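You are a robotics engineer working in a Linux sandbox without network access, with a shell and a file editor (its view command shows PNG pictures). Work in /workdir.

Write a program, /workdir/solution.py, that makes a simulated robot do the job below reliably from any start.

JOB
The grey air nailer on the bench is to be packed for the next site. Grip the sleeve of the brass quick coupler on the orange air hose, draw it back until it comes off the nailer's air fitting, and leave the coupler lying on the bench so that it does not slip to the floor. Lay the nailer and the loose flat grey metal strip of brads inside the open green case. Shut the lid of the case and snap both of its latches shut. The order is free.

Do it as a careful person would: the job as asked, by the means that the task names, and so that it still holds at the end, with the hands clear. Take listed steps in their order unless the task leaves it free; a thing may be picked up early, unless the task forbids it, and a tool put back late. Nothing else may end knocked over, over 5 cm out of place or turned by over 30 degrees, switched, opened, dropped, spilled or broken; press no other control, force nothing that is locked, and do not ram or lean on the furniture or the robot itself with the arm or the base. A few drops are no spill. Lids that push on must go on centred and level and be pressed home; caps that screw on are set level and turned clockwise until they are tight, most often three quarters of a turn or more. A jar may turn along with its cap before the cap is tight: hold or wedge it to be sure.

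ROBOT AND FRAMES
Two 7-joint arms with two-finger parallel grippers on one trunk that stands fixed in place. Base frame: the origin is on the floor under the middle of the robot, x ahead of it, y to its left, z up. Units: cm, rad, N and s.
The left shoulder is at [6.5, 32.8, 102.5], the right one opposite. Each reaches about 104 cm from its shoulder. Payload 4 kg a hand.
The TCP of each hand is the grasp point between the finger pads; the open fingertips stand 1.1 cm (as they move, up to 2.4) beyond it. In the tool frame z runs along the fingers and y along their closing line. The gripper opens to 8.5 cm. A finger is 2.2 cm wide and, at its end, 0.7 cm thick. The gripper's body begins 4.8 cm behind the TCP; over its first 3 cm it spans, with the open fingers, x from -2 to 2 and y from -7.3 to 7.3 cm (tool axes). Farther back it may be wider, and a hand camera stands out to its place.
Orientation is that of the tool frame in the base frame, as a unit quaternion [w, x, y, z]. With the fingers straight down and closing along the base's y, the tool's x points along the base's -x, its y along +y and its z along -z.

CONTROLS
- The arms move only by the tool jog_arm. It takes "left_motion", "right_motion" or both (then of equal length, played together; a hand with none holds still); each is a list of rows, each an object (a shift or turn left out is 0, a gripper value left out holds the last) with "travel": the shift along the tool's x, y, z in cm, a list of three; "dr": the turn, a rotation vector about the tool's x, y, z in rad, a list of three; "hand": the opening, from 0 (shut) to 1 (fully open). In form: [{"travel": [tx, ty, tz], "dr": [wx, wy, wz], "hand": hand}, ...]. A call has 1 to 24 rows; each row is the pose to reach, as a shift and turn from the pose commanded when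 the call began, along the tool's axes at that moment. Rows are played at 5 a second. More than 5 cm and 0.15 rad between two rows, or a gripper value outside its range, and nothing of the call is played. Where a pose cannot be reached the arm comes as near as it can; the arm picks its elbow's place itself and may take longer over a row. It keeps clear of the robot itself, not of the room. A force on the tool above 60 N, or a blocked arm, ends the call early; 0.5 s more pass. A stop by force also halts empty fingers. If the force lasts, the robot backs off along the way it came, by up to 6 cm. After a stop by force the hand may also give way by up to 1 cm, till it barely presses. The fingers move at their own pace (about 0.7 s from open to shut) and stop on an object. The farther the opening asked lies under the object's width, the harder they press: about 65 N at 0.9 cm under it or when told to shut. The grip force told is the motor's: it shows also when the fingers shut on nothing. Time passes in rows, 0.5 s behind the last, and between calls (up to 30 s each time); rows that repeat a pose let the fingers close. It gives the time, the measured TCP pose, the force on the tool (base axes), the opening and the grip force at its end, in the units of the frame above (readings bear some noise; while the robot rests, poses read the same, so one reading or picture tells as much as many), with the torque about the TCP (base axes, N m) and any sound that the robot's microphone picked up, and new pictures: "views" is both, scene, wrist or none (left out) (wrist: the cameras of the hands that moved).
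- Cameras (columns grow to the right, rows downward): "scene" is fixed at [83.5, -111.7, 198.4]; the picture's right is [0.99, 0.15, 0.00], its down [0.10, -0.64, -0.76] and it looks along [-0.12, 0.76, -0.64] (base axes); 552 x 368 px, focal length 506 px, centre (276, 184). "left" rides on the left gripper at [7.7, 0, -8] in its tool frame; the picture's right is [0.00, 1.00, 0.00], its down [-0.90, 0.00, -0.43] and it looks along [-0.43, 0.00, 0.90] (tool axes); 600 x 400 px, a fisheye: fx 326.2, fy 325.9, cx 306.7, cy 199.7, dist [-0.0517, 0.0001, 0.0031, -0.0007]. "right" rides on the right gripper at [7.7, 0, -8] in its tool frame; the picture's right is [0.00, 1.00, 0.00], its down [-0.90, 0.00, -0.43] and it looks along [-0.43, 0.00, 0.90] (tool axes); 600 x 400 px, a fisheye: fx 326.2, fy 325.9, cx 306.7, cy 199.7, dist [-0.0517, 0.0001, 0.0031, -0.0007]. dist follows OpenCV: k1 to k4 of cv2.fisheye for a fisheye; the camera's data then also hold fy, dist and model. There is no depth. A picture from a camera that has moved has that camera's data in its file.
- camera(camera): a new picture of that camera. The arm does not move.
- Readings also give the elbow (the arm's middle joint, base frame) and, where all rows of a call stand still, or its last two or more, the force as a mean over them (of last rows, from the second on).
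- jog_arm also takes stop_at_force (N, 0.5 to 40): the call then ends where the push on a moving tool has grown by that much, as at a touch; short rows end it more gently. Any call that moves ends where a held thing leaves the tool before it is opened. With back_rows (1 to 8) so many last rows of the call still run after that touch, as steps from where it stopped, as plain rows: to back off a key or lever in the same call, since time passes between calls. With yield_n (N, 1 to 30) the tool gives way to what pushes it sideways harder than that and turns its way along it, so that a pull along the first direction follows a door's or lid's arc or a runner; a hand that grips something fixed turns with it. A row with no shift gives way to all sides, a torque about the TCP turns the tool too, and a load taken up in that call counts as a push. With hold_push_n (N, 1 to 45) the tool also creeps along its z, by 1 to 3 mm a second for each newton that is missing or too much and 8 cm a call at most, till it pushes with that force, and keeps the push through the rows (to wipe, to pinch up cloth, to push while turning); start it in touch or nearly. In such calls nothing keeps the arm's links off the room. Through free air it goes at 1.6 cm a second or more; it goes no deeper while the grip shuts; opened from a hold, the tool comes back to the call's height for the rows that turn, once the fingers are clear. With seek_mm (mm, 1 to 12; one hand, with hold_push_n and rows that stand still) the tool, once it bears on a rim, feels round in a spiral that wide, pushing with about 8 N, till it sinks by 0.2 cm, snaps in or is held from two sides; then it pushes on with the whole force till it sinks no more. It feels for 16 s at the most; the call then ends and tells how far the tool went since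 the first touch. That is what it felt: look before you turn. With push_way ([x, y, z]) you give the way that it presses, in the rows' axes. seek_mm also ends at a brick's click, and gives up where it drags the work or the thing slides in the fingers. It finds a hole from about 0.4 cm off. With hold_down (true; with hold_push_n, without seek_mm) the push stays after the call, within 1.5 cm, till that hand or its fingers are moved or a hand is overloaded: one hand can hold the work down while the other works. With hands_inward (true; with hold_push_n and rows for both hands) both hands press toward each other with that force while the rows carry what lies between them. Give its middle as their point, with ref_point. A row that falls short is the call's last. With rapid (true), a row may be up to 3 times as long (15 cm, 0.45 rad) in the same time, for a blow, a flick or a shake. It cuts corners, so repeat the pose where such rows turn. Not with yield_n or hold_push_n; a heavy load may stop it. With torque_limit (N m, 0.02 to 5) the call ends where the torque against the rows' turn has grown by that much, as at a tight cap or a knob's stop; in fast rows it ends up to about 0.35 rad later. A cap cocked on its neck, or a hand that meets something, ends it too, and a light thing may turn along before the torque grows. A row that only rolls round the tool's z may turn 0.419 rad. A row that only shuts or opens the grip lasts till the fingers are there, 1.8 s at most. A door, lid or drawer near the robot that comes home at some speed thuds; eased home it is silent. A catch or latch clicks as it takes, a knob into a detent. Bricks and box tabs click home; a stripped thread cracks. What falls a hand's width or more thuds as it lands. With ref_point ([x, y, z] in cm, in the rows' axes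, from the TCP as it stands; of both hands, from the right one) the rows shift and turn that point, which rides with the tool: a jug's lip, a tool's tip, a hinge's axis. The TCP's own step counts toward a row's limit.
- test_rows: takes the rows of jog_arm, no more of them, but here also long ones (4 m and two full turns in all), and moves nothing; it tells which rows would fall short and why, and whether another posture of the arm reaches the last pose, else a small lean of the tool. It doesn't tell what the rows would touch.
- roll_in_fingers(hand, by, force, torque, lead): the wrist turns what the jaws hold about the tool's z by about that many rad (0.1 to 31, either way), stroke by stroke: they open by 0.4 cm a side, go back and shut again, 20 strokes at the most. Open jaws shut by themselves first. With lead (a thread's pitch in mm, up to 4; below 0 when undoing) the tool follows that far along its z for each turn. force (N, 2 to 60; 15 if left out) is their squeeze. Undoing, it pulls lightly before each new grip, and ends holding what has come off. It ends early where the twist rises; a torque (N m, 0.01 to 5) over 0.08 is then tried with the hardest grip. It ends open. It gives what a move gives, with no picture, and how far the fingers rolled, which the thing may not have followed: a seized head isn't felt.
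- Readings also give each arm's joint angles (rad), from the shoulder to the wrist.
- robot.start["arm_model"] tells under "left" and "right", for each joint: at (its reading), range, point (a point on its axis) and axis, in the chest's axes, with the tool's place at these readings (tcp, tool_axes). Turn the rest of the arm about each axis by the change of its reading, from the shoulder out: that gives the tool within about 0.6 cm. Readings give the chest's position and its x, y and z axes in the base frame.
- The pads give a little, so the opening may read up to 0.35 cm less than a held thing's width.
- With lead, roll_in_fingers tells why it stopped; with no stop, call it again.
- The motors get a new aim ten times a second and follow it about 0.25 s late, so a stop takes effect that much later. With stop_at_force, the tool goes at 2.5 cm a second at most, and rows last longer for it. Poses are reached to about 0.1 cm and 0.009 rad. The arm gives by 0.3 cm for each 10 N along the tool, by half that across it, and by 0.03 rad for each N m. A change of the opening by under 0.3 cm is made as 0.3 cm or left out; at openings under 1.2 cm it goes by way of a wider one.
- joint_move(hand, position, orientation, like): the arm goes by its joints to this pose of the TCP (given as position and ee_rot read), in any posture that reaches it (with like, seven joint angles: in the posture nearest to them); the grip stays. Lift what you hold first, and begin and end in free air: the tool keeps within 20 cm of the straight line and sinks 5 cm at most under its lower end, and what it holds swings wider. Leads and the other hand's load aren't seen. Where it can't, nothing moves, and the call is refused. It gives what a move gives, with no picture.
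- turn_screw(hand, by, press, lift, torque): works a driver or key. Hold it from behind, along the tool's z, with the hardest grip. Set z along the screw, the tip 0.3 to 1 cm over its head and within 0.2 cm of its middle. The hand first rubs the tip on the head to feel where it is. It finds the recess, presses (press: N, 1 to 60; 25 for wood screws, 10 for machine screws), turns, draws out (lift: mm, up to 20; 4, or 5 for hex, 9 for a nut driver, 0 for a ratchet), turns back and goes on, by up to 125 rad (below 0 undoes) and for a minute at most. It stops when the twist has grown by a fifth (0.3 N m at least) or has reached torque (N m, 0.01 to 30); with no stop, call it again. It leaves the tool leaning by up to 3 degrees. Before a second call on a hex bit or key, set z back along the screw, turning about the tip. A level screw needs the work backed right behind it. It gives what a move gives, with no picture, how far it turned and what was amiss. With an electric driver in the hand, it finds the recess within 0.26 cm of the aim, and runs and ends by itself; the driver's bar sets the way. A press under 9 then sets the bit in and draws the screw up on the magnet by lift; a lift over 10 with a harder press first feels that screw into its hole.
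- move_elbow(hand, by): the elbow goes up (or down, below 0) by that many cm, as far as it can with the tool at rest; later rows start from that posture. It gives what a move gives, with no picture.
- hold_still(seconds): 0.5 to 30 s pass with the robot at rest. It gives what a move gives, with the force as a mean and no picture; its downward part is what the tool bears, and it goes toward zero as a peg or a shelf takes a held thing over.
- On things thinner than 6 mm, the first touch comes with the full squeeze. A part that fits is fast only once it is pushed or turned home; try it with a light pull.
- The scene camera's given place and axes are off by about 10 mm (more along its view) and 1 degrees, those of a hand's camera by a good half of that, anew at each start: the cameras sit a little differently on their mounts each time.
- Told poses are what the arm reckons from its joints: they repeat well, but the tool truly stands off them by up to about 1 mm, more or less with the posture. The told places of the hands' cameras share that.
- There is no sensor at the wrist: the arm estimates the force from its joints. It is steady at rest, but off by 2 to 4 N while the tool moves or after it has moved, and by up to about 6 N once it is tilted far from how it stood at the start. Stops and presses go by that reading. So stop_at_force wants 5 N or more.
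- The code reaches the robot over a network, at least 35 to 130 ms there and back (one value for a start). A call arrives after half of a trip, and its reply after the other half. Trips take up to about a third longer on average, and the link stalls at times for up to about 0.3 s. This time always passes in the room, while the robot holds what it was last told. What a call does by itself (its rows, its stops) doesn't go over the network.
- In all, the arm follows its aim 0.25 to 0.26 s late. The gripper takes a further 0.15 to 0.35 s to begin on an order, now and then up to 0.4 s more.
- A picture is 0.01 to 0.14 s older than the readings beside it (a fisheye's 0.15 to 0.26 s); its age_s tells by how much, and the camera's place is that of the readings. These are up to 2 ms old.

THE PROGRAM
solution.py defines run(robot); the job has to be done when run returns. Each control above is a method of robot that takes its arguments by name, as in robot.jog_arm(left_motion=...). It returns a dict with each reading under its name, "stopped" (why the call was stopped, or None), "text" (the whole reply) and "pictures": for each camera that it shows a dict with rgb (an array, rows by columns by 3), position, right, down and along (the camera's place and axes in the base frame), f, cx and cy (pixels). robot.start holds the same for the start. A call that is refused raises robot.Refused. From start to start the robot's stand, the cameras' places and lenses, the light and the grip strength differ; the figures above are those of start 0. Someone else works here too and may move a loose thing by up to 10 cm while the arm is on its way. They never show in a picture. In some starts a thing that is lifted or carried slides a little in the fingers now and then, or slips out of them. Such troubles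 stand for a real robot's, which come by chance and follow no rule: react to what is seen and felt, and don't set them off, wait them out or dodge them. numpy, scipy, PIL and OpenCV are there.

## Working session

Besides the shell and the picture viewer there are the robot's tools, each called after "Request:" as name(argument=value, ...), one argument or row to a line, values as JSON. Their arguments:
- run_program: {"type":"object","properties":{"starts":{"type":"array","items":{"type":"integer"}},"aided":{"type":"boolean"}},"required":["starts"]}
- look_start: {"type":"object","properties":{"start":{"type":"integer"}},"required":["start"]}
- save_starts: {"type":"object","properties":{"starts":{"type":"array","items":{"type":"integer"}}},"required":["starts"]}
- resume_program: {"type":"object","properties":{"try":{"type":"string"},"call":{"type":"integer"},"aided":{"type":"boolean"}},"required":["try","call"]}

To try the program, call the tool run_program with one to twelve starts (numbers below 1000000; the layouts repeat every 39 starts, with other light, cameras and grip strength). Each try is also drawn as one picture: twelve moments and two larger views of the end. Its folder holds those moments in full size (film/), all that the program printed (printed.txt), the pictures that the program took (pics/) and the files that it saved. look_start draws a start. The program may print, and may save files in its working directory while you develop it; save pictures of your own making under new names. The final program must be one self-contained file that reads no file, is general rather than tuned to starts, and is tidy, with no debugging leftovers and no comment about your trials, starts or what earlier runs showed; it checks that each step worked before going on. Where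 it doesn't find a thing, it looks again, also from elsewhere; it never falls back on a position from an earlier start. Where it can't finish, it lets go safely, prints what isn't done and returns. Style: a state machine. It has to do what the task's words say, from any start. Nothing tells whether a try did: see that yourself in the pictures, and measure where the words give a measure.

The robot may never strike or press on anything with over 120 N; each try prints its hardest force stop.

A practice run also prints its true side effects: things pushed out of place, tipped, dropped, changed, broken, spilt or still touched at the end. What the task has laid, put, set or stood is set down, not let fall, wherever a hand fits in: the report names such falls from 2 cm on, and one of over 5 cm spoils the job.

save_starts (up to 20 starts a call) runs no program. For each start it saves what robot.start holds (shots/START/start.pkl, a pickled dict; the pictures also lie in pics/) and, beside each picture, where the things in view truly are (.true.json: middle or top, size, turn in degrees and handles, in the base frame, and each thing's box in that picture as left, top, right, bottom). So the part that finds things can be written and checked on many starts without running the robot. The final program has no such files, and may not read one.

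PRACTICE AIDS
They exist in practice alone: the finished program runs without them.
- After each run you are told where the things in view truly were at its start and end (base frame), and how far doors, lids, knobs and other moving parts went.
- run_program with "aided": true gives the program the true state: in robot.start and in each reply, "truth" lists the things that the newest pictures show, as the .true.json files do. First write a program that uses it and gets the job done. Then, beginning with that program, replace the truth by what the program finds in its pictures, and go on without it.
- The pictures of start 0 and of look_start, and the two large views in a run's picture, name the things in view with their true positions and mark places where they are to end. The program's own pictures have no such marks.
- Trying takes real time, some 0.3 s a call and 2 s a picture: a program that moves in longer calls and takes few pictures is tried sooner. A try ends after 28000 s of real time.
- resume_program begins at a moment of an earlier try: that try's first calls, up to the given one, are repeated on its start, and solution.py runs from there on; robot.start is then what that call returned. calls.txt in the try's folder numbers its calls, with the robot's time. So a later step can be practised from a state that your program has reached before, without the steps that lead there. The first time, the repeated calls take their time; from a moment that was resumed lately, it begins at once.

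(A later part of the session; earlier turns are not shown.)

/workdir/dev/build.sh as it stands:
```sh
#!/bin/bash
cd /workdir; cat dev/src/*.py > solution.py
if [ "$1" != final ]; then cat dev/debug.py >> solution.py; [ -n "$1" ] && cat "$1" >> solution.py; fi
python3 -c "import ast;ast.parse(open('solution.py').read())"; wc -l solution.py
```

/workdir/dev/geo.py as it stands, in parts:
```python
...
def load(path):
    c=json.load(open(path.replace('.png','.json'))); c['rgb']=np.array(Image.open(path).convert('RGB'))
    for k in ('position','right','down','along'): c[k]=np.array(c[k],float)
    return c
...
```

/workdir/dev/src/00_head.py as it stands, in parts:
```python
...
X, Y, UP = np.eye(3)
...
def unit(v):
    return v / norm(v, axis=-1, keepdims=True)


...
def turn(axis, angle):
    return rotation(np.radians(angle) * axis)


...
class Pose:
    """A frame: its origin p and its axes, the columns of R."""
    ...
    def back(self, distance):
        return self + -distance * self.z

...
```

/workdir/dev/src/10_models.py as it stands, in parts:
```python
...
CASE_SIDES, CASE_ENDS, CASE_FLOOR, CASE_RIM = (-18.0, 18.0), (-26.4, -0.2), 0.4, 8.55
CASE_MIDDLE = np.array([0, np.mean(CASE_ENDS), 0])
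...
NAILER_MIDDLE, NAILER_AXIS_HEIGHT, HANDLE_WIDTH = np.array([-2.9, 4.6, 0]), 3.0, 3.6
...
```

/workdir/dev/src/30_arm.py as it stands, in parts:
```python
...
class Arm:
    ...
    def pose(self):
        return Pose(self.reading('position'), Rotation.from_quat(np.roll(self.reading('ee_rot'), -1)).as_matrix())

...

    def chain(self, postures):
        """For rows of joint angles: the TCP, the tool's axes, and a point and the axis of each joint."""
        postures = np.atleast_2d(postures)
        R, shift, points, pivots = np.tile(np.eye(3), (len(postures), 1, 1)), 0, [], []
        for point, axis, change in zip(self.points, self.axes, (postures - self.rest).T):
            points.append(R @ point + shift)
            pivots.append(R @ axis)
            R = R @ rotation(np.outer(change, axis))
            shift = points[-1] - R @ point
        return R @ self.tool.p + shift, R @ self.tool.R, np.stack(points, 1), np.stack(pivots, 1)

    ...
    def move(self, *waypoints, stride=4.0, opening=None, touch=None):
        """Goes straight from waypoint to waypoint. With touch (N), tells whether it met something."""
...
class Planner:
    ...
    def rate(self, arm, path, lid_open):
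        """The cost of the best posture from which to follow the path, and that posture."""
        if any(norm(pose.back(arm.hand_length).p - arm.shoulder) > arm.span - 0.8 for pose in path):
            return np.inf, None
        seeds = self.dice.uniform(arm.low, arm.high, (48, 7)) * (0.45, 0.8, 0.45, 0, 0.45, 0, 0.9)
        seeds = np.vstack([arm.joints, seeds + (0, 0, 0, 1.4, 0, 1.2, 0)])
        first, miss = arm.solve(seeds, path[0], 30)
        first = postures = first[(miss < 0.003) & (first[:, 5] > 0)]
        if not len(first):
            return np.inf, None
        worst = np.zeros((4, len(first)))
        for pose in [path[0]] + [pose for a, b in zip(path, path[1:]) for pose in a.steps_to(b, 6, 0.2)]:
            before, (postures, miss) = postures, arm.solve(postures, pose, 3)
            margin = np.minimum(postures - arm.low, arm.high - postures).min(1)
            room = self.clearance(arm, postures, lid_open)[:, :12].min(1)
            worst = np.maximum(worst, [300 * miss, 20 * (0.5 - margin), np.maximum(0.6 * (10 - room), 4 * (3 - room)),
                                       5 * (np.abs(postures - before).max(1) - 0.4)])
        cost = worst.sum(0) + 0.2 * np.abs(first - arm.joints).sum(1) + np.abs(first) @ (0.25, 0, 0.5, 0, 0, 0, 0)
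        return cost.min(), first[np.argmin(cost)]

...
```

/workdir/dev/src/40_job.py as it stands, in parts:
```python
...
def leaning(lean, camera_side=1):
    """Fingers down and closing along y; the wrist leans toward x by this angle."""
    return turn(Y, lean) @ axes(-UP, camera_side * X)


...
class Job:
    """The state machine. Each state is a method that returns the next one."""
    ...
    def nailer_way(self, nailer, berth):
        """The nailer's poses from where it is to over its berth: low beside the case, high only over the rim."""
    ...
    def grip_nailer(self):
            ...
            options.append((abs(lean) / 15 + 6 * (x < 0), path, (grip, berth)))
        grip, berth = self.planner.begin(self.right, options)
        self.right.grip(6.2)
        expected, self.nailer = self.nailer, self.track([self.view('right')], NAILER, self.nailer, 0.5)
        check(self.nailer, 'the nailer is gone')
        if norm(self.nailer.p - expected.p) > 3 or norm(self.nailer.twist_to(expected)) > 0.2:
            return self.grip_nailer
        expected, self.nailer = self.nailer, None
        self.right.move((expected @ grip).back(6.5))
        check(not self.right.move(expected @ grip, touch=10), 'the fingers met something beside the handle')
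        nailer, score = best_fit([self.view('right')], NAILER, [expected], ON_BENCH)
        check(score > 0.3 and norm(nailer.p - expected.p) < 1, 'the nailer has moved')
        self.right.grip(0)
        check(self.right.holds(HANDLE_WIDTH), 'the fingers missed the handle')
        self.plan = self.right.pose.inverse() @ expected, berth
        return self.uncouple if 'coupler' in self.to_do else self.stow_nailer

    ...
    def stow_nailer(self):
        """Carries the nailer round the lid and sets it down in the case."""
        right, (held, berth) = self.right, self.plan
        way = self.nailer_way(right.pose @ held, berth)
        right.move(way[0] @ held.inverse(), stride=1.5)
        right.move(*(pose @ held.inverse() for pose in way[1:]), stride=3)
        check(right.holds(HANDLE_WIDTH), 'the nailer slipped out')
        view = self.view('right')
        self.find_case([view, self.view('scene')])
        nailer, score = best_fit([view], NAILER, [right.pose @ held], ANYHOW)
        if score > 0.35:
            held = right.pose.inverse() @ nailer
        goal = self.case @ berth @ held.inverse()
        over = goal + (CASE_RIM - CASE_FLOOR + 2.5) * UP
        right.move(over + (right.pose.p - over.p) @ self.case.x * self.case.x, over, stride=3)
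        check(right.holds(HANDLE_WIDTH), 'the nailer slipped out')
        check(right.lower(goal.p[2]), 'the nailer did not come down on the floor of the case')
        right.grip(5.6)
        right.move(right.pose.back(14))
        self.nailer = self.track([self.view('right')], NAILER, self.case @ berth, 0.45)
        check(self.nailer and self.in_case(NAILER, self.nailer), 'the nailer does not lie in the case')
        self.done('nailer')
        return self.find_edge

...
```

```bash
cd /workdir && cat dev/vt.py && cat dev/mont.py dev/pr.sh && python3 - <<'E'
import pickle,json
s=pickle.load(open('shots/0/start.pkl','rb'))
print(s.keys())
import glob
print(glob.glob('shots/0/pics/*'))
t=json.load(open(glob.glob('shots/0/pics/*scene*.true.json')[0]))
print(json.dumps(t)[:3500])
E
```

```text
import glob,json,sys,time
exec(''.join(open(f).read() for f in sorted(glob.glob('/workdir/dev/src/[012]*.py'))))
from PIL import Image
np.set_printoptions(precision=2,suppress=True,linewidth=200)
def pic(path):
    c=json.load(open(path.replace('.png','.json'))); c['rgb']=np.array(Image.open(path).convert('RGB'))
    for k in ('position','right','down','along'): c[k]=np.array(c[k],float)
    return c
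CAM=Pose((7.7,0,-8),np.column_stack([(0,1,0),unit(np.array([-.9026,0,-.4307])),unit(np.array([-.4307,0,.9026]))]))
def view(path,mount=Pose(),opening=8.5):
    c=pic(path); hand=None
    if c.get('model')=='fisheye':
        hand=Pose(c['position'],np.column_stack([c[k] for k in ('right','down','along')]))@CAM.inverse()
    v=View(c,mount,hand,opening); v.path=path; return v
def yaw(p): return np.degrees(np.arctan2(p.x[1],p.x[0]))
def tcase(t):
    R=turn(UP,t['yaw']); return Pose(np.array([*t['centre'][:2],90])+15.88*R[:,1],R)
def tnailer(t):
    R=turn(UP,t['yaw']-90); return Pose(np.array(t['centre'])-4*R[:,1]+2.9*R[:,0],R)
def tstrip(t): return Pose([*t['centre'][:2],t['centre'][2]-0.1],turn(UP,t['yaw']))
def truth(s):
    T={t['name']:t for t in json.load(open(f'/workdir/shots/{s}/pics/000_scene.true.json'))['things']}
    return tcase(T['sanding case']),tnailer(T['brad nailer']),(tstrip(T['brad strip']) if 'brad strip' in T else None)
def draw(v,items,sc=2,mode='rgb'):
    im=v.lens['rgb'].copy() if mode=='rgb' else np.repeat((np.nan_to_num(v.maps[mode],nan=0.3)*255).astype(np.uint8)[...,None],3,2)
    if mode=='rgb': im[np.isnan(v.maps['grey'])]//=2
    im=cv2.resize(im,None,fx=sc,fy=sc,interpolation=cv2.INTER_CUBIC)
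    for sh,po in items:
        P,sl,gap,con=v.edge_gaps(sh,po,1)
        for uv,g,c in zip(v.project(P),gap,con):
            cv2.circle(im,tuple(((uv+.5)*sc).astype(int)),1,(0,255,0) if abs(g)<1 and c>.3 else (255,0,0) if c>.3 and g>0 else (0,90,255) if c>.3 else (255,255,0),-1)
    return im
def sheet(ims,cols,out='/workdir/view/m.png'):
    h=max(i.shape[0] for i in ims); w=max(i.shape[1] for i in ims); W=np.zeros((h*((len(ims)+cols-1)//cols),w*cols,3),np.uint8)
    for k,i in enumerate(ims): W[h*(k//cols):h*(k//cols)+i.shape[0],w*(k%cols):w*(k%cols)+i.shape[1]]=i
    Image.fromarray(W).save(out)
def mnt(v):
    m=v.told.inverse()@v.camera; return np.r_[m.p,np.degrees(Rotation.from_matrix(m.R).as_rotvec())]
import sys
from PIL import Image,ImageDraw
out=sys.argv[1]; cols=int(sys.argv[2]); sc=float(sys.argv[3]); fs=sys.argv[4:]
ims=[Image.open(f).convert('RGB') for f in fs]
w=int(max(i.width for i in ims)*sc); h=int(max(i.height for i in ims)*sc)
W=Image.new('RGB',(w*cols,h*((len(ims)+cols-1)//cols)))
for k,(f,i) in enumerate(zip(fs,ims)):
    i=i.resize((int(i.width*sc),int(i.height*sc)),Image.LANCZOS); ImageDraw.Draw(i).text((5,5),f.split('/')[-1] if len(set(x.rsplit('/',2)[0] for x in fs))==1 else f[-40:],fill='red')
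    W.paste(i,(w*(k%cols),h*(k//cols)))
W.save(out)
#!/bin/bash
d=${1:-$(ls -d runs/* | tail -1)}
sed -E 's/ q=\[[^]]*\]//; s/stop=None//' $d/printed.txt | cut -c1-${2:-200}
dict_keys(['stopped', 'text', 'clock', 'left_position', 'left_ee_rot', 'left_force', 'left_torque', 'left_width', 'left_gripper_force', 'left_joint angles', 'left_elbow', 'right_position', 'right_ee_rot', 'right_force', 'right_torque', 'right_width', 'right_gripper_force', 'right_joint angles', 'right_elbow', 'chest position', 'chest axes', 'pictures', 'arm_model'])
['shots/0/pics/000_scene.png', 'shots/0/pics/000_left.json', 'shots/0/pics/000_left.png', 'shots/0/pics/000_scene.json', 'shots/0/pics/000_scene.true.json', 'shots/0/pics/000_right.true.json', 'shots/0/pics/000_right.png', 'shots/0/pics/000_left.true.json', 'shots/0/pics/000_right.json']
{"time_s": 0.0, "things": [{"name": "air hose coupler", "centre": [44.6, 25.4, 93.0], "size": [2.2, 2.1, 4.5], "yaw": -135.0, "tilt": 90, "foot_top_z": [92.0, 94.0], "box": [227, 155, 235, 162]}, {"name": "brad nailer", "centre": [50.5, 13.9, 93.0], "size": [18.0, 6.0, 20.2], "yaw": -135.0, "tilt": 90, "foot_top_z": [90.0, 96.0], "handles": [[51.3, 18.7, 93.0]], "box": [207, 158, 280, 208]}, {"name": "sanding case", "centre": [77.3, -14.4, 94.2], "size": [36.0, 31.3, 8.5], "yaw": -27.0, "tilt": 0, "foot_top_z": [90.0, 98.5], "box": [241, 189, 401, 319]}, {"name": "brad strip", "centre": [32.5, 15.6, 90.1], "size": [10.0, 3.2, 0.2], "yaw": 135.0, "tilt": 0, "foot_top_z": [90.0, 90.2], "box": [180, 172, 203, 191]}, {"name": "sanding case lid", "centre": [85.8, 2.4, 111.7], "handles": [[87.1, 4.8, 125.7]], "moves": "turns", "axis": [-0.89, 0.45, 0.0], "pivot": [84.5, -0.2, 98.6], "now": 100.0, "shut_open": [0.0, 100.0], "box": [295, 108, 428, 236]}, {"name":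 "sanding case latch", "centre": [61.3, -21.9, 95.7], "handles": [[60.3, -23.9, 96.4]], "moves": "turns", "axis": [0.89, -0.45, 0.0], "pivot": [62.6, -19.3, 95.5], "now": 70.0, "shut_open": [0.0, 70.0], "box": [241, 254, 264, 272]}, {"name": "sanding case latch", "centre": [80.6, -31.7, 95.7], "handles": [[79.6, -33.7, 96.4]], "moves": "turns", "axis": [0.89, -0.45, 0.0], "pivot": [81.9, -29.1, 95.5], "now": 70.0, "shut_open": [0.0, 70.0], "box": [309, 292, 332, 312]}, {"name": "nailer magazine cover", "centre": [44.9, 10.5, 93.8], "handles": [[43.6, 11.9, 94.7]], "moves": "slides", "axis": [-0.71, 0.71, 0.0], "now": 0.0, "shut_open": [0.0, 12.5], "box": [208, 175, 240, 201]}, {"name": "nailer trigger", "centre": [52.7, 12.7, 93.0], "handles": [[52.2, 12.2, 93.0]], "moves": "slides", "axis": [0.71, 0.71, 0.0], "now": -0.0, "shut_open": [0.0, 0.7]}, {"name": "driver bit", "centre": [71.6, 34.6, 121.5], "size": [5.0, 0.8, 0.7], "yaw": 43.0, "tilt": 0, "foot_top_z": [121.2, 121.9], "box": [310, 77, 324, 83]}, {"name": "driver bit", "centre": [74.5, 30.6, 121.5], "size": [5.0, 0.8, 0.7], "yaw": 42.0, "tilt": 0, "foot_top_z": [121.2, 121.9], "box": [318, 84, 332, 89]}, {"name": "nailer safety nose", "centre": [48.8, 2.1, 93.0], "moves": "slides", "axis": [0.71, 0.71, 0.0], "now": -0.0, "shut_open": [0.0, 0.7]}, {"name": "driver bit", "centre": [79.0, 26.2, 121.5], "size": [5.0, 0.8, 0.7], "yaw": 21.0, "tilt": 0, "foot_top_z": [121.2, 121.9], "box": [330, 93, 346, 97]}]}
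```

View /workdir/start0/pics/000_scene.png

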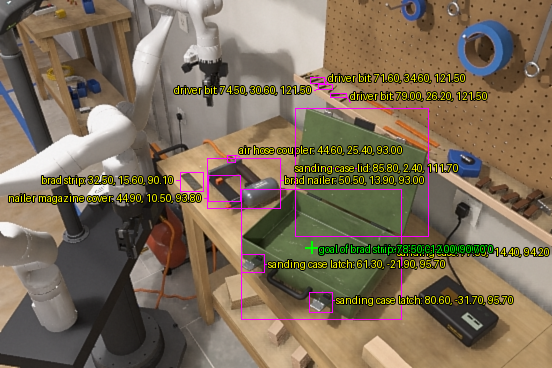

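```bash
cd /workdir && cat > dev/pt.py <<'E'
import glob,json,sys,time,pickle
exec(''.join(open(f).read() for f in sorted(glob.glob('/workdir/dev/src/*.py'))))
np.set_printoptions(precision=2,suppress=True,linewidth=200)
class Fake:
    class Refused(Exception): pass
    def __init__(s,n): s.start=pickle.load(open(f'/workdir/shots/{n}/start.pkl','rb'))
def tcase(t):
    R=turn(UP,t['yaw']); return Pose(np.array([*t['centre'][:2],90])+15.88*R[:,1],R)
def tnailer(t):
    R=turn(UP,t['yaw']-90); return Pose(np.array(t['centre'])-4*R[:,1]+2.9*R[:,0],R)
def tstrip(t): return Pose([*t['centre'][:2],t['centre'][2]-0.1],turn(UP,t['yaw']))
def truth(s):
    T={t['name']:t for t in json.load(open(f'/workdir/shots/{s}/pics/000_scene.true.json'))['things']}
    return tcase(T['sanding case']),tnailer(T['brad nailer']),(tstrip(T['brad strip']) if 'brad strip' in T else None)
def job(n,park=True):
    J=Job(Fake(n)); J.planner.case,J.nailer,J.strip=truth(n)
    if park: J.link.readings['left_joint angles']=[-0.05, -0.09, 0.52, 1.23, 0.05, 2.0, 0.94]
    return J
def wr(arm,pose): return norm(pose.back(arm.hand_length).p-arm.shoulder)
E
cat > dev/p1.py <<'E'
exec(open('/workdir/dev/pt.py').read())
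for n in (0,2,1):
    self=job(n); print('start',n,self.right.span,self.right.hand_length,self.right.shoulder)
    for (lean, side), angle, x in itertools.product(((0, -1), (-18, 1), (-28, 1)), (0, 90, 180, 270), (3.5,)):
        grip = Pose((-1.5, 0, 0), leaning(lean, side)).back(0.3)
        R = turn(UP, angle)
        berth = Pose(CASE_MIDDLE + (x, 0, CASE_FLOOR + NAILER_AXIS_HEIGHT) - R @ NAILER_MIDDLE, R)
        way = [self.nailer, *self.nailer_way(self.nailer, berth), self.case @ berth + 11 * UP, self.case @ berth]
        path = [(self.nailer @ grip).back(13)] + [pose @ grip for pose in way]
        d=np.array([wr(self.right,p) for p in path])
        print(lean,side,angle,x,d[:4].round(1),d[4:-3].max().round(1) if len(d)>7 else '',d[-3:].round(1),round(self.planner.rate(self.right,path,True)[0],1))
E
python3 dev/p1.py
```

```text
start 0 73.5203261468269 30.950012924068385 [  6.5  -32.77 102.47]
0 -1 0 3.5 [76.5 71.6 72.7 69.1] 69.3 [61.8 82.6 78.8] inf
0 -1 90 3.5 [76.5 71.6 72.7 69.1] 69.3 [67.7 88.3 84.8] inf
0 -1 180 3.5 [76.5 71.6 72.7 69.1] 69.0 [68.1 86.2 82.6] inf
0 -1 270 3.5 [76.5 71.6 72.7 69.1] 68.9 [62.3 80.3 76.4] inf
-18 1 0 3.5 [76.2 71.3 72.4 69.2] 68.3 [57.9 75.2 71.3] inf
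-18 1 90 3.5 [76.2 71.3 72.4 69.2] 68.3 [59.7 82.4 78.8] inf
-18 1 180 3.5 [76.2 71.3 72.4 69.2] 71.2 [71.  92.3 89.2] inf
-18 1 270 3.5 [76.2 71.3 72.4 69.2] 73.2 [69.5 86.  82.6] inf
-28 1 0 3.5 [76.3 71.4 72.4 69.4] 67.9 [55.7 71.1 67.3] inf
-28 1 90 3.5 [76.3 71.4 72.4 69.4] 68.0 [55.  79.1 75.6] inf
-28 1 180 3.5 [76.3 71.4 72.4 69.4] 72.6 [72.5 95.3 92.5] inf
-28 1 270 3.5 [76.3 71.4 72.4 69.4] 76.9 [73.  88.8 85.8] inf
start 2 73.53066090639179 30.950008077543373 [  6.34 -33.42 102.47]
0 -1 0 3.5 [72.6 67.3 68.5 65. ] 65.2 [58.1 79.  75.1] inf
0 -1 90 3.5 [72.6 67.3 68.5 65. ] 65.2 [63.8 84.7 81. ] inf
0 -1 180 3.5 [72.6 67.3 68.5 65. ] 64.8 [64.2 82.4 78.7] inf
0 -1 270 3.5 [72.6 67.3 68.5 65. ] 64.8 [58.5 76.6 72.5] inf
-18 1 0 3.5 [72.2 67.  68.2 65.1] 64.1 [54.2 71.6 67.4] 12.3
-18 1 90 3.5 [72.2 67.  68.2 65.1] 64.2 [56.  78.9 75.2] inf
-18 1 180 3.5 [72.2 67.  68.2 65.1] 67.0 [67.  88.6 85.3] inf
-18 1 270 3.5 [72.2 67.  68.2 65.1] 69.0 [65.6 82.1 78.5] inf
-28 1 0 3.5 [72.2 67.  68.1 65.2] 63.7 [52.  67.3 63.3] 15.4
-28 1 90 3.5 [72.2 67.  68.1 65.2] 63.8 [51.4 75.8 72.2] inf
-28 1 180 3.5 [72.2 67.  68.1 65.2] 68.4 [68.4 91.6 88.7] inf
-28 1 270 3.5 [72.2 67.  68.1 65.2] 72.6 [68.9 84.8 81.6] inf
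start 1 73.53407184475549 30.95002907914629 [  5.51 -32.81 102.48]
0 -1 0 3.5 [53.9 46.6 48.3 44.6] 44.5 [39.9 57.2 51.6] 32.2
0 -1 90 3.5 [53.9 46.6 48.3 44.6] 44.5 [44.  62.  56.9] 6.8
0 -1 180 3.5 [53.9 46.6 48.3 44.6] 44.5 [45.3 59.5 54.1] 4.4
0 -1 270 3.5 [53.9 46.6 48.3 44.6] 44.5 [41.4 54.4 48.5] 4.4
-18 1 0 3.5 [50.8 44.1 45.8 42.5] 41.6 [38.4 49.7 43.5] 10.8
-18 1 90 3.5 [50.8 44.1 45.8 42.5] 41.6 [37.3 57.4 52.2] 10.0
-18 1 180 3.5 [50.8 44.1 45.8 42.5] 44.5 [45.9 65.3 60.8] 10.5
-18 1 270 3.5 [50.8 44.1 45.8 42.5] 47.7 [46.8 58.7 53.6] 64.2
-28 1 0 3.5 [49.5 43.  44.6 41.6] 40.2 [37.6 45.3 39. ] 17.0
-28 1 90 3.5 [49.5 43.  44.6 41.6] 40.2 [33.2 54.8 49.8] 16.0
-28 1 180 3.5 [49.5 43.  44.6 41.6] 44.8 [46.1 68.2 64.2] 17.4
-28 1 270 3.5 [49.5 43.  44.6 41.6] 50.8 [49.4 60.7 56.2] 112.2
```

```bash
cd /workdir && python3 - <<'E'
import re
p='dev/src/30_arm.py'; s=open(p).read()
s=s.replace('''    def chain(self, postures):''','''    def stretch(self, pose):
        """How much of the arm's length is left over with the tool at this pose."""
        return self.span - norm(pose.back(self.hand_length).p - self.shoulder)

    def hover(self, pose, distance):
        """The pose drawn back along the fingers, and leaned toward the shoulder if the arm is too short."""
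        axis = unit(np.cross(pose.z, pose.p - self.shoulder))
        leaned = [Pose(pose.p, turn(axis, lean) @ pose.R).back(distance) for lean in range(0, 31, 2)]
        return next((hover for hover in leaned if self.stretch(hover) > 2), leaned[-1])

    def chain(self, postures):''')
s=s.replace('''        if any(norm(pose.back(arm.hand_length).p - arm.shoulder) > arm.span - 0.8 for pose in path):''','''        if min(map(arm.stretch, path)) < 0.3:''')
open(p,'w').write(s)
p='dev/src/40_job.py'; s=open(p).read()
s=s.replace('''path = [(self.nailer @ grip).back(13)] + [pose''','''path = [self.right.hover(self.nailer @ grip, 13)] + [pose''')
s=s.replace('''self.right.move((expected @ grip).back(6.5))''','''self.right.move(self.right.hover(expected @ grip, 6.5))''')
s=s.replace('''        right.move(right.pose.back(14))
        self.nailer = self.track''','''        right.move(right.hover(right.pose, 5), right.hover(right.pose, 14))
        self.nailer = self.track''')
open(p,'w').write(s)
E
sed -i 's/path = \[(self.nailer @ grip).back(13)\]/path = [self.right.hover(self.nailer @ grip,13)]/' dev/p1.py; python3 dev/p1.py | grep -v inf; dev/build.sh
```

```text
start 0 73.5203261468269 30.950012924068385 [  6.5  -32.77 102.47]
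-28 1 0 3.5 [70.7 71.4 72.4 69.4] 67.9 [55.7 71.1 67.3] 12.2
start 2 73.53066090639179 30.950008077543373 [  6.34 -33.42 102.47]
-18 1 0 3.5 [70.8 67.  68.2 65.1] 64.1 [54.2 71.6 67.4] 9.5
-28 1 0 3.5 [70.8 67.  68.1 65.2] 63.7 [52.  67.3 63.3] 11.4
start 1 73.53407184475549 30.95002907914629 [  5.51 -32.81 102.48]
0 -1 0 3.5 [53.9 46.6 48.3 44.6] 44.5 [39.9 57.2 51.6] 32.2
0 -1 90 3.5 [53.9 46.6 48.3 44.6] 44.5 [44.  62.  56.9] 6.8
0 -1 180 3.5 [53.9 46.6 48.3 44.6] 44.5 [45.3 59.5 54.1] 4.4
0 -1 270 3.5 [53.9 46.6 48.3 44.6] 44.5 [41.4 54.4 48.5] 4.4
-18 1 0 3.5 [50.8 44.1 45.8 42.5] 41.6 [38.4 49.7 43.5] 10.8
-18 1 90 3.5 [50.8 44.1 45.8 42.5] 41.6 [37.3 57.4 52.2] 10.0
-18 1 180 3.5 [50.8 44.1 45.8 42.5] 44.5 [45.9 65.3 60.8] 10.5
-18 1 270 3.5 [50.8 44.1 45.8 42.5] 47.7 [46.8 58.7 53.6] 64.2
-28 1 0 3.5 [49.5 43.  44.6 41.6] 40.2 [37.6 45.3 39. ] 17.0
-28 1 90 3.5 [49.5 43.  44.6 41.6] 40.2 [33.2 54.8 49.8] 16.0
-28 1 180 3.5 [49.5 43.  44.6 41.6] 44.8 [46.1 68.2 64.2] 17.4
-28 1 270 3.5 [49.5 43.  44.6 41.6] 50.8 [49.4 60.7 56.2] 112.2
1132 solution.py
```

Request:
run_program(
  starts=[0],
  aided=true,
)

```text
start 0: the program ran to its end; ended at 352 s after 201 calls; force stops 0; side effects: charger was pushed out of place; sanding case was pushed out of place; picture: runs/013_start0/film.png
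truly, at the start (base frame, cm): air hose coupler middle [44.6, 25.4, 93.0], turned -135.0 degrees; brad nailer middle [50.5, 13.9, 93.0], turned -135.0 degrees; sanding case middle [77.3, -14.4, 94.2], turned -27.0 degrees; brad strip middle [32.5, 15.6, 90.1], turned 135.0 degrees; sanding case lid middle [85.8, 2.4, 111.7], turned to 100.0 degrees (shut 0.0, open 100.0); sanding case latch middle [61.3, -21.9, 95.7], turned to 70.0 degrees (shut 0.0, open 70.0); sanding case latch middle [80.6, -31.7, 95.7], turned to 70.0 degrees (shut 0.0, open 70.0); nailer magazine cover middle [44.9, 10.5, 93.8], slid to 0.0 (shut 0.0, open 12.5); nailer trigger middle [52.7, 12.7, 93.0], slid to -0.0 (shut 0.0, open 0.7); driver bit middle [71.6, 34.6, 121.5], turned 43.0 degrees; driver bit middle [74.5, 30.6, 121.5], turned 42.0 degrees; nailer safety nose middle [48.8, 2.1, 93.0], slid to -0.0 (shut 0.0, open 0.7); driver bit middle [79.0, 26.2, 121.5], turned 21.0 degrees
truly, at the end (base frame, cm): air hose coupler middle [41.9, 28.2, 91.4], turned -135.0 degrees; brad nailer middle [81.2, -13.8, 100.1], turned 59.0 degrees; sanding case middle [97.0, -24.2, 94.2], turned -25.0 degrees; brad strip middle [32.5, 15.6, 90.1], turned 135.0 degrees; sanding case lid middle [103.1, -11.2, 112.0], turned to 80.7 degrees (shut 0.0, open 100.0); sanding case latch middle [81.3, -32.2, 95.7], turned to 70.0 degrees (shut 0.0, open 70.0); sanding case latch middle [100.8, -41.4, 95.7], turned to 69.6 degrees (shut 0.0, open 70.0)
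truly, parts that move: sanding case lid turns from 0 (shut) to 100 (open) degrees: 100 at the start, 80.7 to 100 on the way, 80.7 at the end; sanding case latch turns from 0 (shut) to 70 (open) degrees: 70 at the start, 70 to 70 on the way, 70 at the end; sanding case latch turns from 0 (shut) to 70 (open) degrees: 70 at the start, 70 to 70 on the way, 70 at the end; nailer magazine cover slides from 0 (shut) to 125 (open) mm: 0 at the start, 0 to 0 on the way, -0 at the end; nailer trigger slides from 0 (shut) to 7 (open) mm: -0 at the start, -0 to -0 on the way, -0 at the end; nailer safety nose slides from 0 (shut) to 7 (open) mm: -0 at the start, -0 to -0 on the way, -0 at the end; sanding case latch turns from 0 (shut) to 70 (open) degrees: 70 at the start, 70 to 70 on the way, 70 at the end; sanding case latch turns from 0 (shut) to 70 (open) degrees: 69.6 at the start, 69.6 to 69.6 on the way, 69.6 at the end
stow_nailer: the nailer did not come down on the floor of the case
letting go: the right hand fell short
grip_nailer: it is nowhere to be seen
grip_nailer: it is nowhere to be seen
grip_nailer: it is nowhere to be seen
grip_nailer: it is nowhere to be seen
grip_nailer: it is nowhere to be seen
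grip_nailer: it is nowhere to be seen
grip_nailer: it is nowhere to be seen
not done: nailer, strip, lid, left latch, right latch
```

```bash
cd /workdir && sed -n '/== grip_nailer/,$p' runs/013_start0/trace.txt | cut -c1-250 | head -90
```

```text
== grip_nailer after call 19 clock 45.0 cpu 7
  [20] joi 0 t=58.1 r p=[55.45, 12.17, 104.54] F=[-0.4, 2.3, 1.8] w=8.53 g=0.0 q=[0.44, 0.96, -0.33, 0.49, -0.23, 1.66, 1.67] 
    plan right [inf, inf, inf, inf, inf, inf, inf, inf, 11.8, inf, inf, inf, inf, inf, inf, inf, 10.5, inf, inf, inf, 11.8, inf, inf, inf]
  [21] jog 2 t=59.8 r p=[55.4, 12.21, 104.5] F=[-0.4, 2.0, 1.5] w=6.23 g=0.1 q=[0.44, 0.96, -0.33, 0.49, -0.23, 1.66, 1.67] 
  [23] picture right
    fit NAILER n=1 score 0.85 [51.21 18.89 92.79] yaw 134.9 tilt 0.0 err [-0.07  0.11 -0.21] -0.1
  [24] jog 2 t=62.1 r p=[54.23, 15.25, 98.79] F=[0.6, 2.3, 1.7] w=6.23 g=0.1 q=[0.5, 1.05, -0.32, 0.46, -0.21, 1.63, 1.66] 
  [25] jog 2 t=65.3 r p=[52.37, 17.76, 92.99] F=[-0.7, 0.9, 1.6] w=6.23 g=0.1 q=[0.56, 1.15, -0.32, 0.43, -0.2, 1.62, 1.65] 
  [27] picture right
    fit NAILER n=1 score 0.52 [51.11 18.89 92.79] yaw 134.9 tilt 0.0 err [-0.17  0.11 -0.21] -0.1
  [28] jog 2 t=68.5 r p=[52.3, 17.67, 93.03] F=[0.8, -0.1, 4.4] w=3.6 g=64.6 q=[0.56, 1.15, -0.32, 0.44, -0.2, 1.62, 1.66] 
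      truth brad nailer [50.5, 13.8, 93.0] -135.0 90
== uncouple after call 28 clock 68.5 cpu 8
  [29] joi 0 t=72.8 l p=[27.04, 31.93, 116.8] F=[-0.2, -0.5, 0.3] w=8.53 g=0.0 q=[-0.1, -0.06, 0.17, 1.6, -0.23, 1.9, -0.26] 
  [30] joi 0 t=79.3 l p=[41.97, 28.21, 105.23] F=[-0.9, -0.4, -0.3] w=8.53 g=0.1 q=[-0.03, 0.01, 0.0, 1.86, -0.22, 1.1, -2.24] 
    plan left [7.8, 5.9]
  [31] jog 2 t=80.9 l p=[43.2, 26.87, 98.53] F=[-0.5, -0.1, 0.1] w=5.05 g=0.0 q=[-0.0, 0.1, -0.02, 2.0, -0.23, 0.86, -2.24] 
      truth air hose coupler [44.5, 25.4, 93.0] -135.0 90
  [32] jog 2 t=83.5 l p=[44.12, 26.02, 93.61] F=[-2.0, -0.7, -0.7] w=5.05 g=0.2 q=[0.0, 0.2, -0.03, 2.07, -0.28, 0.69, -2.18] 
  [33] jog 2 t=85.9 l p=[44.1, 26.01, 93.6] F=[-2.7, -0.6, -0.7] w=2.17 g=64.5 q=[0.0, 0.2, -0.03, 2.07, -0.28, 0.7, -2.18] 
      truth air hose coupler [44.6, 25.5, 93.0] -135.0 90
      truth brad nailer [50.5, 13.9, 93.0] -135.0 90
  [34] jog 7 t=88.0 l p=[42.71, 27.38, 93.77] F=[14.0, -17.0, -0.5] w=2.17 g=64.5 q=[-0.03, 0.17, -0.02, 2.11, -0.3, 0.7, -2.13] 
      truth air hose coupler [43.2, 26.8, 93.1] -135.0 90
      truth brad nailer [49.2, 15.3, 93.1] -135.0 90
  [35] jog 3 t=89.9 l p=[41.25, 28.8, 93.65] F=[-0.6, -1.0, -0.6] w=2.17 g=65.0 q=[-0.07, 0.14, -0.01, 2.15, -0.31, 0.7, -2.07] 
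      >> ['heard: pop']
      truth air hose coupler [41.8, 28.2, 93.0] -135.0 89
      truth brad nailer [50.5, 13.9, 93.0] -135.0 90
  [36] jog 1 t=90.9 l p=[41.34, 28.84, 93.7] F=[-1.4, -0.2, -1.1] w=2.17 g=64.3 q=[-0.06, 0.14, -0.01, 2.14, -0.3, 0.7, -2.09] 
      truth air hose coupler [41.8, 28.3, 93.1] -135.0 89
  [37] jog 1 t=92.4 l p=[41.33, 28.81, 92.63] F=[-0.2, -0.3, 0.7] w=2.17 g=64.6 q=[-0.06, 0.16, -0.01, 2.16, -0.31, 0.66, -2.07] STOP stopped in row 1 (left hand): the force on the tool changed by as much as was asked; the commanded pose now li
      truth air hose coupler [41.9, 28.3, 92.0] -135.0 89
  [38] jog 1 t=93.6 l p=[41.32, 28.81, 92.63] F=[-0.7, -0.1, 0.2] w=2.17 g=65.0 q=[-0.06, 0.16, -0.01, 2.16, -0.31, 0.66, -2.07] STOP stopped in row 1 (left hand): the force on the tool changed by as much as was asked; the commanded pose now li
      truth air hose coupler [41.8, 28.3, 92.0] -135.0 89
  [39] jog 2 t=95.0 l p=[41.32, 28.81, 92.63] F=[-0.4, -0.4, -0.1] w=4.5 g=0.0 q=[-0.06, 0.16, -0.01, 2.16, -0.31, 0.66, -2.07] 
      truth air hose coupler [41.9, 28.2, 91.4] -135.0 82
      truth brad nailer [50.5, 13.8, 93.0] -135.0 90
  [40] jog 3 t=96.2 l p=[39.11, 31.02, 104.26] F=[-0.3, -0.3, -1.2] w=4.5 g=0.0 q=[-0.09, -0.05, 0.04, 1.96, -0.23, 1.08, -2.13] 
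  [42] picture left
    fit SLEEVE n=1 score 0.64 [42.25 28.69 91.76] yaw 132.0 tilt 0.3 
    fit SLEEVE n=8 score 0.69 [42.24 28.7  91.76] yaw -47.8 tilt 0.0 
  [43] joi 0 t=100.2 l p=[35.03, 29.85, 118.08] F=[0.5, -0.7, -0.9] w=4.5 g=0.0 q=[-0.14, -0.13, -0.08, 1.56, -0.15, 1.61, -1.86] 
  [44] joi 0 t=103.2 l p=[26.5, 48.87, 126.45] F=[-1.6, -0.6, -1.1] w=4.5 g=0.2 q=[-0.35, -0.08, 0.28, 1.22, 0.02, 2.0, -1.11] 
    plan left [13.0, 12.8, 13.2]
== stow_nailer after call 44 clock 103.2 cpu 8
  [45] jog 3 t=104.4 r p=[52.32, 17.69, 96.58] F=[0.5, 0.9, -9.4] w=3.6 g=65.1 q=[0.57, 1.16, -0.32, 0.3, -0.21, 1.74, 1.61] 
      truth brad nailer [50.7, 13.6, 95.8] -135.0 74
  [46] jog 20 t=109.0 r p=[51.23, 4.28, 96.74] F=[-2.6, 0.6, -5.6] w=3.6 g=64.2 q=[1.35, 0.58, 0.75, 1.6, -0.09, 0.71, -0.65] 
      truth brad nailer [49.2, 8.1, 95.8] 93.0 73
  [47] jog 9 t=111.4 r p=[49.28, -2.16, 103.88] F=[-2.0, 1.1, -13.2] w=3.6 g=64.8 q=[1.5, 0.59, 1.03, 1.45, -0.06, 1.11, -1.07] 
      truth brad nailer [49.6, 2.1, 100.7] 63.0 28
  [49] picture right
  [51] picture scene
    fit OPEN_CASE n=1 score 0.79 [84.85 -0.19 89.82] yaw -26.9 tilt 0.0 err [ 0.34  0.06 -0.18] 0.1
    fit NAILER n=1 score 0.07 [ 49.29  -2.78 103.6 ] yaw -30.2 tilt 2.6 err [-1.07  0.    2.9 ] -3.2
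  [52] jog 13 t=117.3 r p=[80.91, -18.03, 103.84] F=[-6.6, 5.1, -8.0] w=3.6 g=64.9 q=[0.48, 1.0, 0.75, 0.46, -0.36, 1.4, -0.61] 
      truth brad nailer [81.1, -13.6, 100.8] 64.0 31
      truth sanding case [96.6, -24.1, 94.2] -26.0 0
  [53] jog 3 t=118.4 r p=[81.04, -18.18, 103.69] F=[-3.8, 2.5, -10.6] w=3.6 g=64.4 q=[0.49, 1.0, 0.76, 0.48, -0.35, 1.38, -0.61] STOP stopped in row 1 (right hand): the force on the tool changed by as much as was asked; the commanded pose now l
      truth brad nailer [81.2, -13.8, 100.6] 64.0 30
      truth sanding case [97.0, -24.2, 94.2] -25.0 0
  [54] jog 3 t=119.9 r p=[80.95, -18.03, 103.31] F=[-4.9, 2.6, -9.1] w=3.6 g=65.1 q=[0.49, 0.99, 0.75, 0.5, -0.35, 1.36, -0.62] STOP stopped in row 1 (right hand): the force on the tool changed by as much as was asked; the commanded pose now l
      truth brad nailer [81.1, -13.7, 100.3] 63.0 30
!! SETBACK stow_nailer the nailer did not come down on the floor of the case
== let_go after call 54 clock 119.9 cpu 8
  [55] jog 4 t=121.2 r p=[80.96, -18.04, 103.3] F=[-4.9, 2.3, -7.5] w=3.6 g=64.6 q=[0.49, 0.99, 0.75, 0.49, -0.34, 1.37, -0.62] STOP stopped in row 1 (right hand): the force on the tool changed by as much as was asked; the commanded pose now l
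      truth brad nailer [81.2, -13.7, 100.2] 63.0 30
  [56] jog 2 t=123.2 r p=[80.97, -18.04, 103.33] F=[-1.6, -0.2, -0.7] w=5.64 g=0.1 q=[0.49, 0.99, 0.75, 0.49, -0.34, 1.37, -0.62] 
      truth brad nailer [81.1, -13.7, 100.2] 64.0 30
  [57] jog 1 t=125.5 r p=[79.42, -17.36, 106.84] F=[-1.3, 2.4, -1.8] w=5.64 g=0.1 q=[0.5, 0.96, 0.75, 0.45, -0.33, 1.44, -0.63] 
  [58] jog 2 t=129.5 r p=[79.2, -17.48, 111.71] F=[-2.1, 2.1, -0.5] w=5.64 g=0.0 q=[0.37, 1.02, 0.8, 0.04, -0.45, 1.71, -0.68] 
      >> ['right hand out of reach, approached as far as the arm can: row 2 (row 2: joint 4 at its end (1 is at the shoulder); short by 3.1 cm and 0.0 rad)']
      truth brad nailer [81.2, -13.8, 100.1] 59.0 33
== grip_nailer after call 58 clock 129.5 cpu 8
  [59] joi 0 t=132.4 r p=[67.62, -19.86, 127.93] F=[-1.1, 2.3, 0.7] w=5.64 g=0.1 q=[0.22, 0.38, 0.02, 0.83, -0.01, 1.31, -0.78] 
    plan right [inf, inf, inf, inf, inf, inf, inf, inf, inf, inf, inf, inf, inf, inf, inf, 2.1, 1.9, 2.2, 2.1, 2.4]
  [60] jog 2 t=134.1 r p=[67.71, -19.93, 127.92] F=[-1.9, 2.0, 1.0] w=8.53 g=0.1 q=[0.22, 0.38, 0.02, 0.83, -0.02, 1.31, -0.77] 
  [62] picture right
    fit NAILER n=8 score 0.27 [84.71 -5.57 92.82] yaw -154.4 tilt 0.0 err [ 3.09 13.15 -7.28] -123.4
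  [64] picture scene
    fit NAILER n=8 score 0.33 [118.33  41.46  92.82] yaw 149.0 tilt 0.0 err [36.7  60.19 -7.28] 180.0
    plan right [inf, inf, inf, inf, inf, inf, inf, inf, inf, inf, inf, inf, inf, inf, inf, inf, inf, inf, inf, inf]
  [65] joi 0 t=142.3 r p=[42.27, -3.02, 112.41] F=[-0.2, 1.5, 1.0] w=8.53 g=0.1 q=[0.56, 0.23, -0.17, 1.37, 0.05, 1.34, -0.82] 
    plan right [5.4, 5.2, 5.5, 5.4, 5.7, 1.6, 1.5, 1.7, 1.6, 1.9]
  [67] picture right
    fit NAILER n=8 score 0.26 [47.01 -7.81 92.82] yaw 133.9 tilt 0.0 err [-34.62  10.91  -7.28] 164.9
  [68] joi 0 t=145.8 r p=[48.89, 11.59, 111.06] F=[-2.0, 0.8, 0.5] w=8.53 g=0.1 q=[0.75, 0.44, -0.09, 1.16, 0.05, 1.12, -0.82] 
    plan right [inf, inf, inf, inf, inf, 6.3, 6.2, 6.5, 6.3, 6.6, 1.9, 1.8, 2.1, 1.9, 2.2]
  [70] picture right
```

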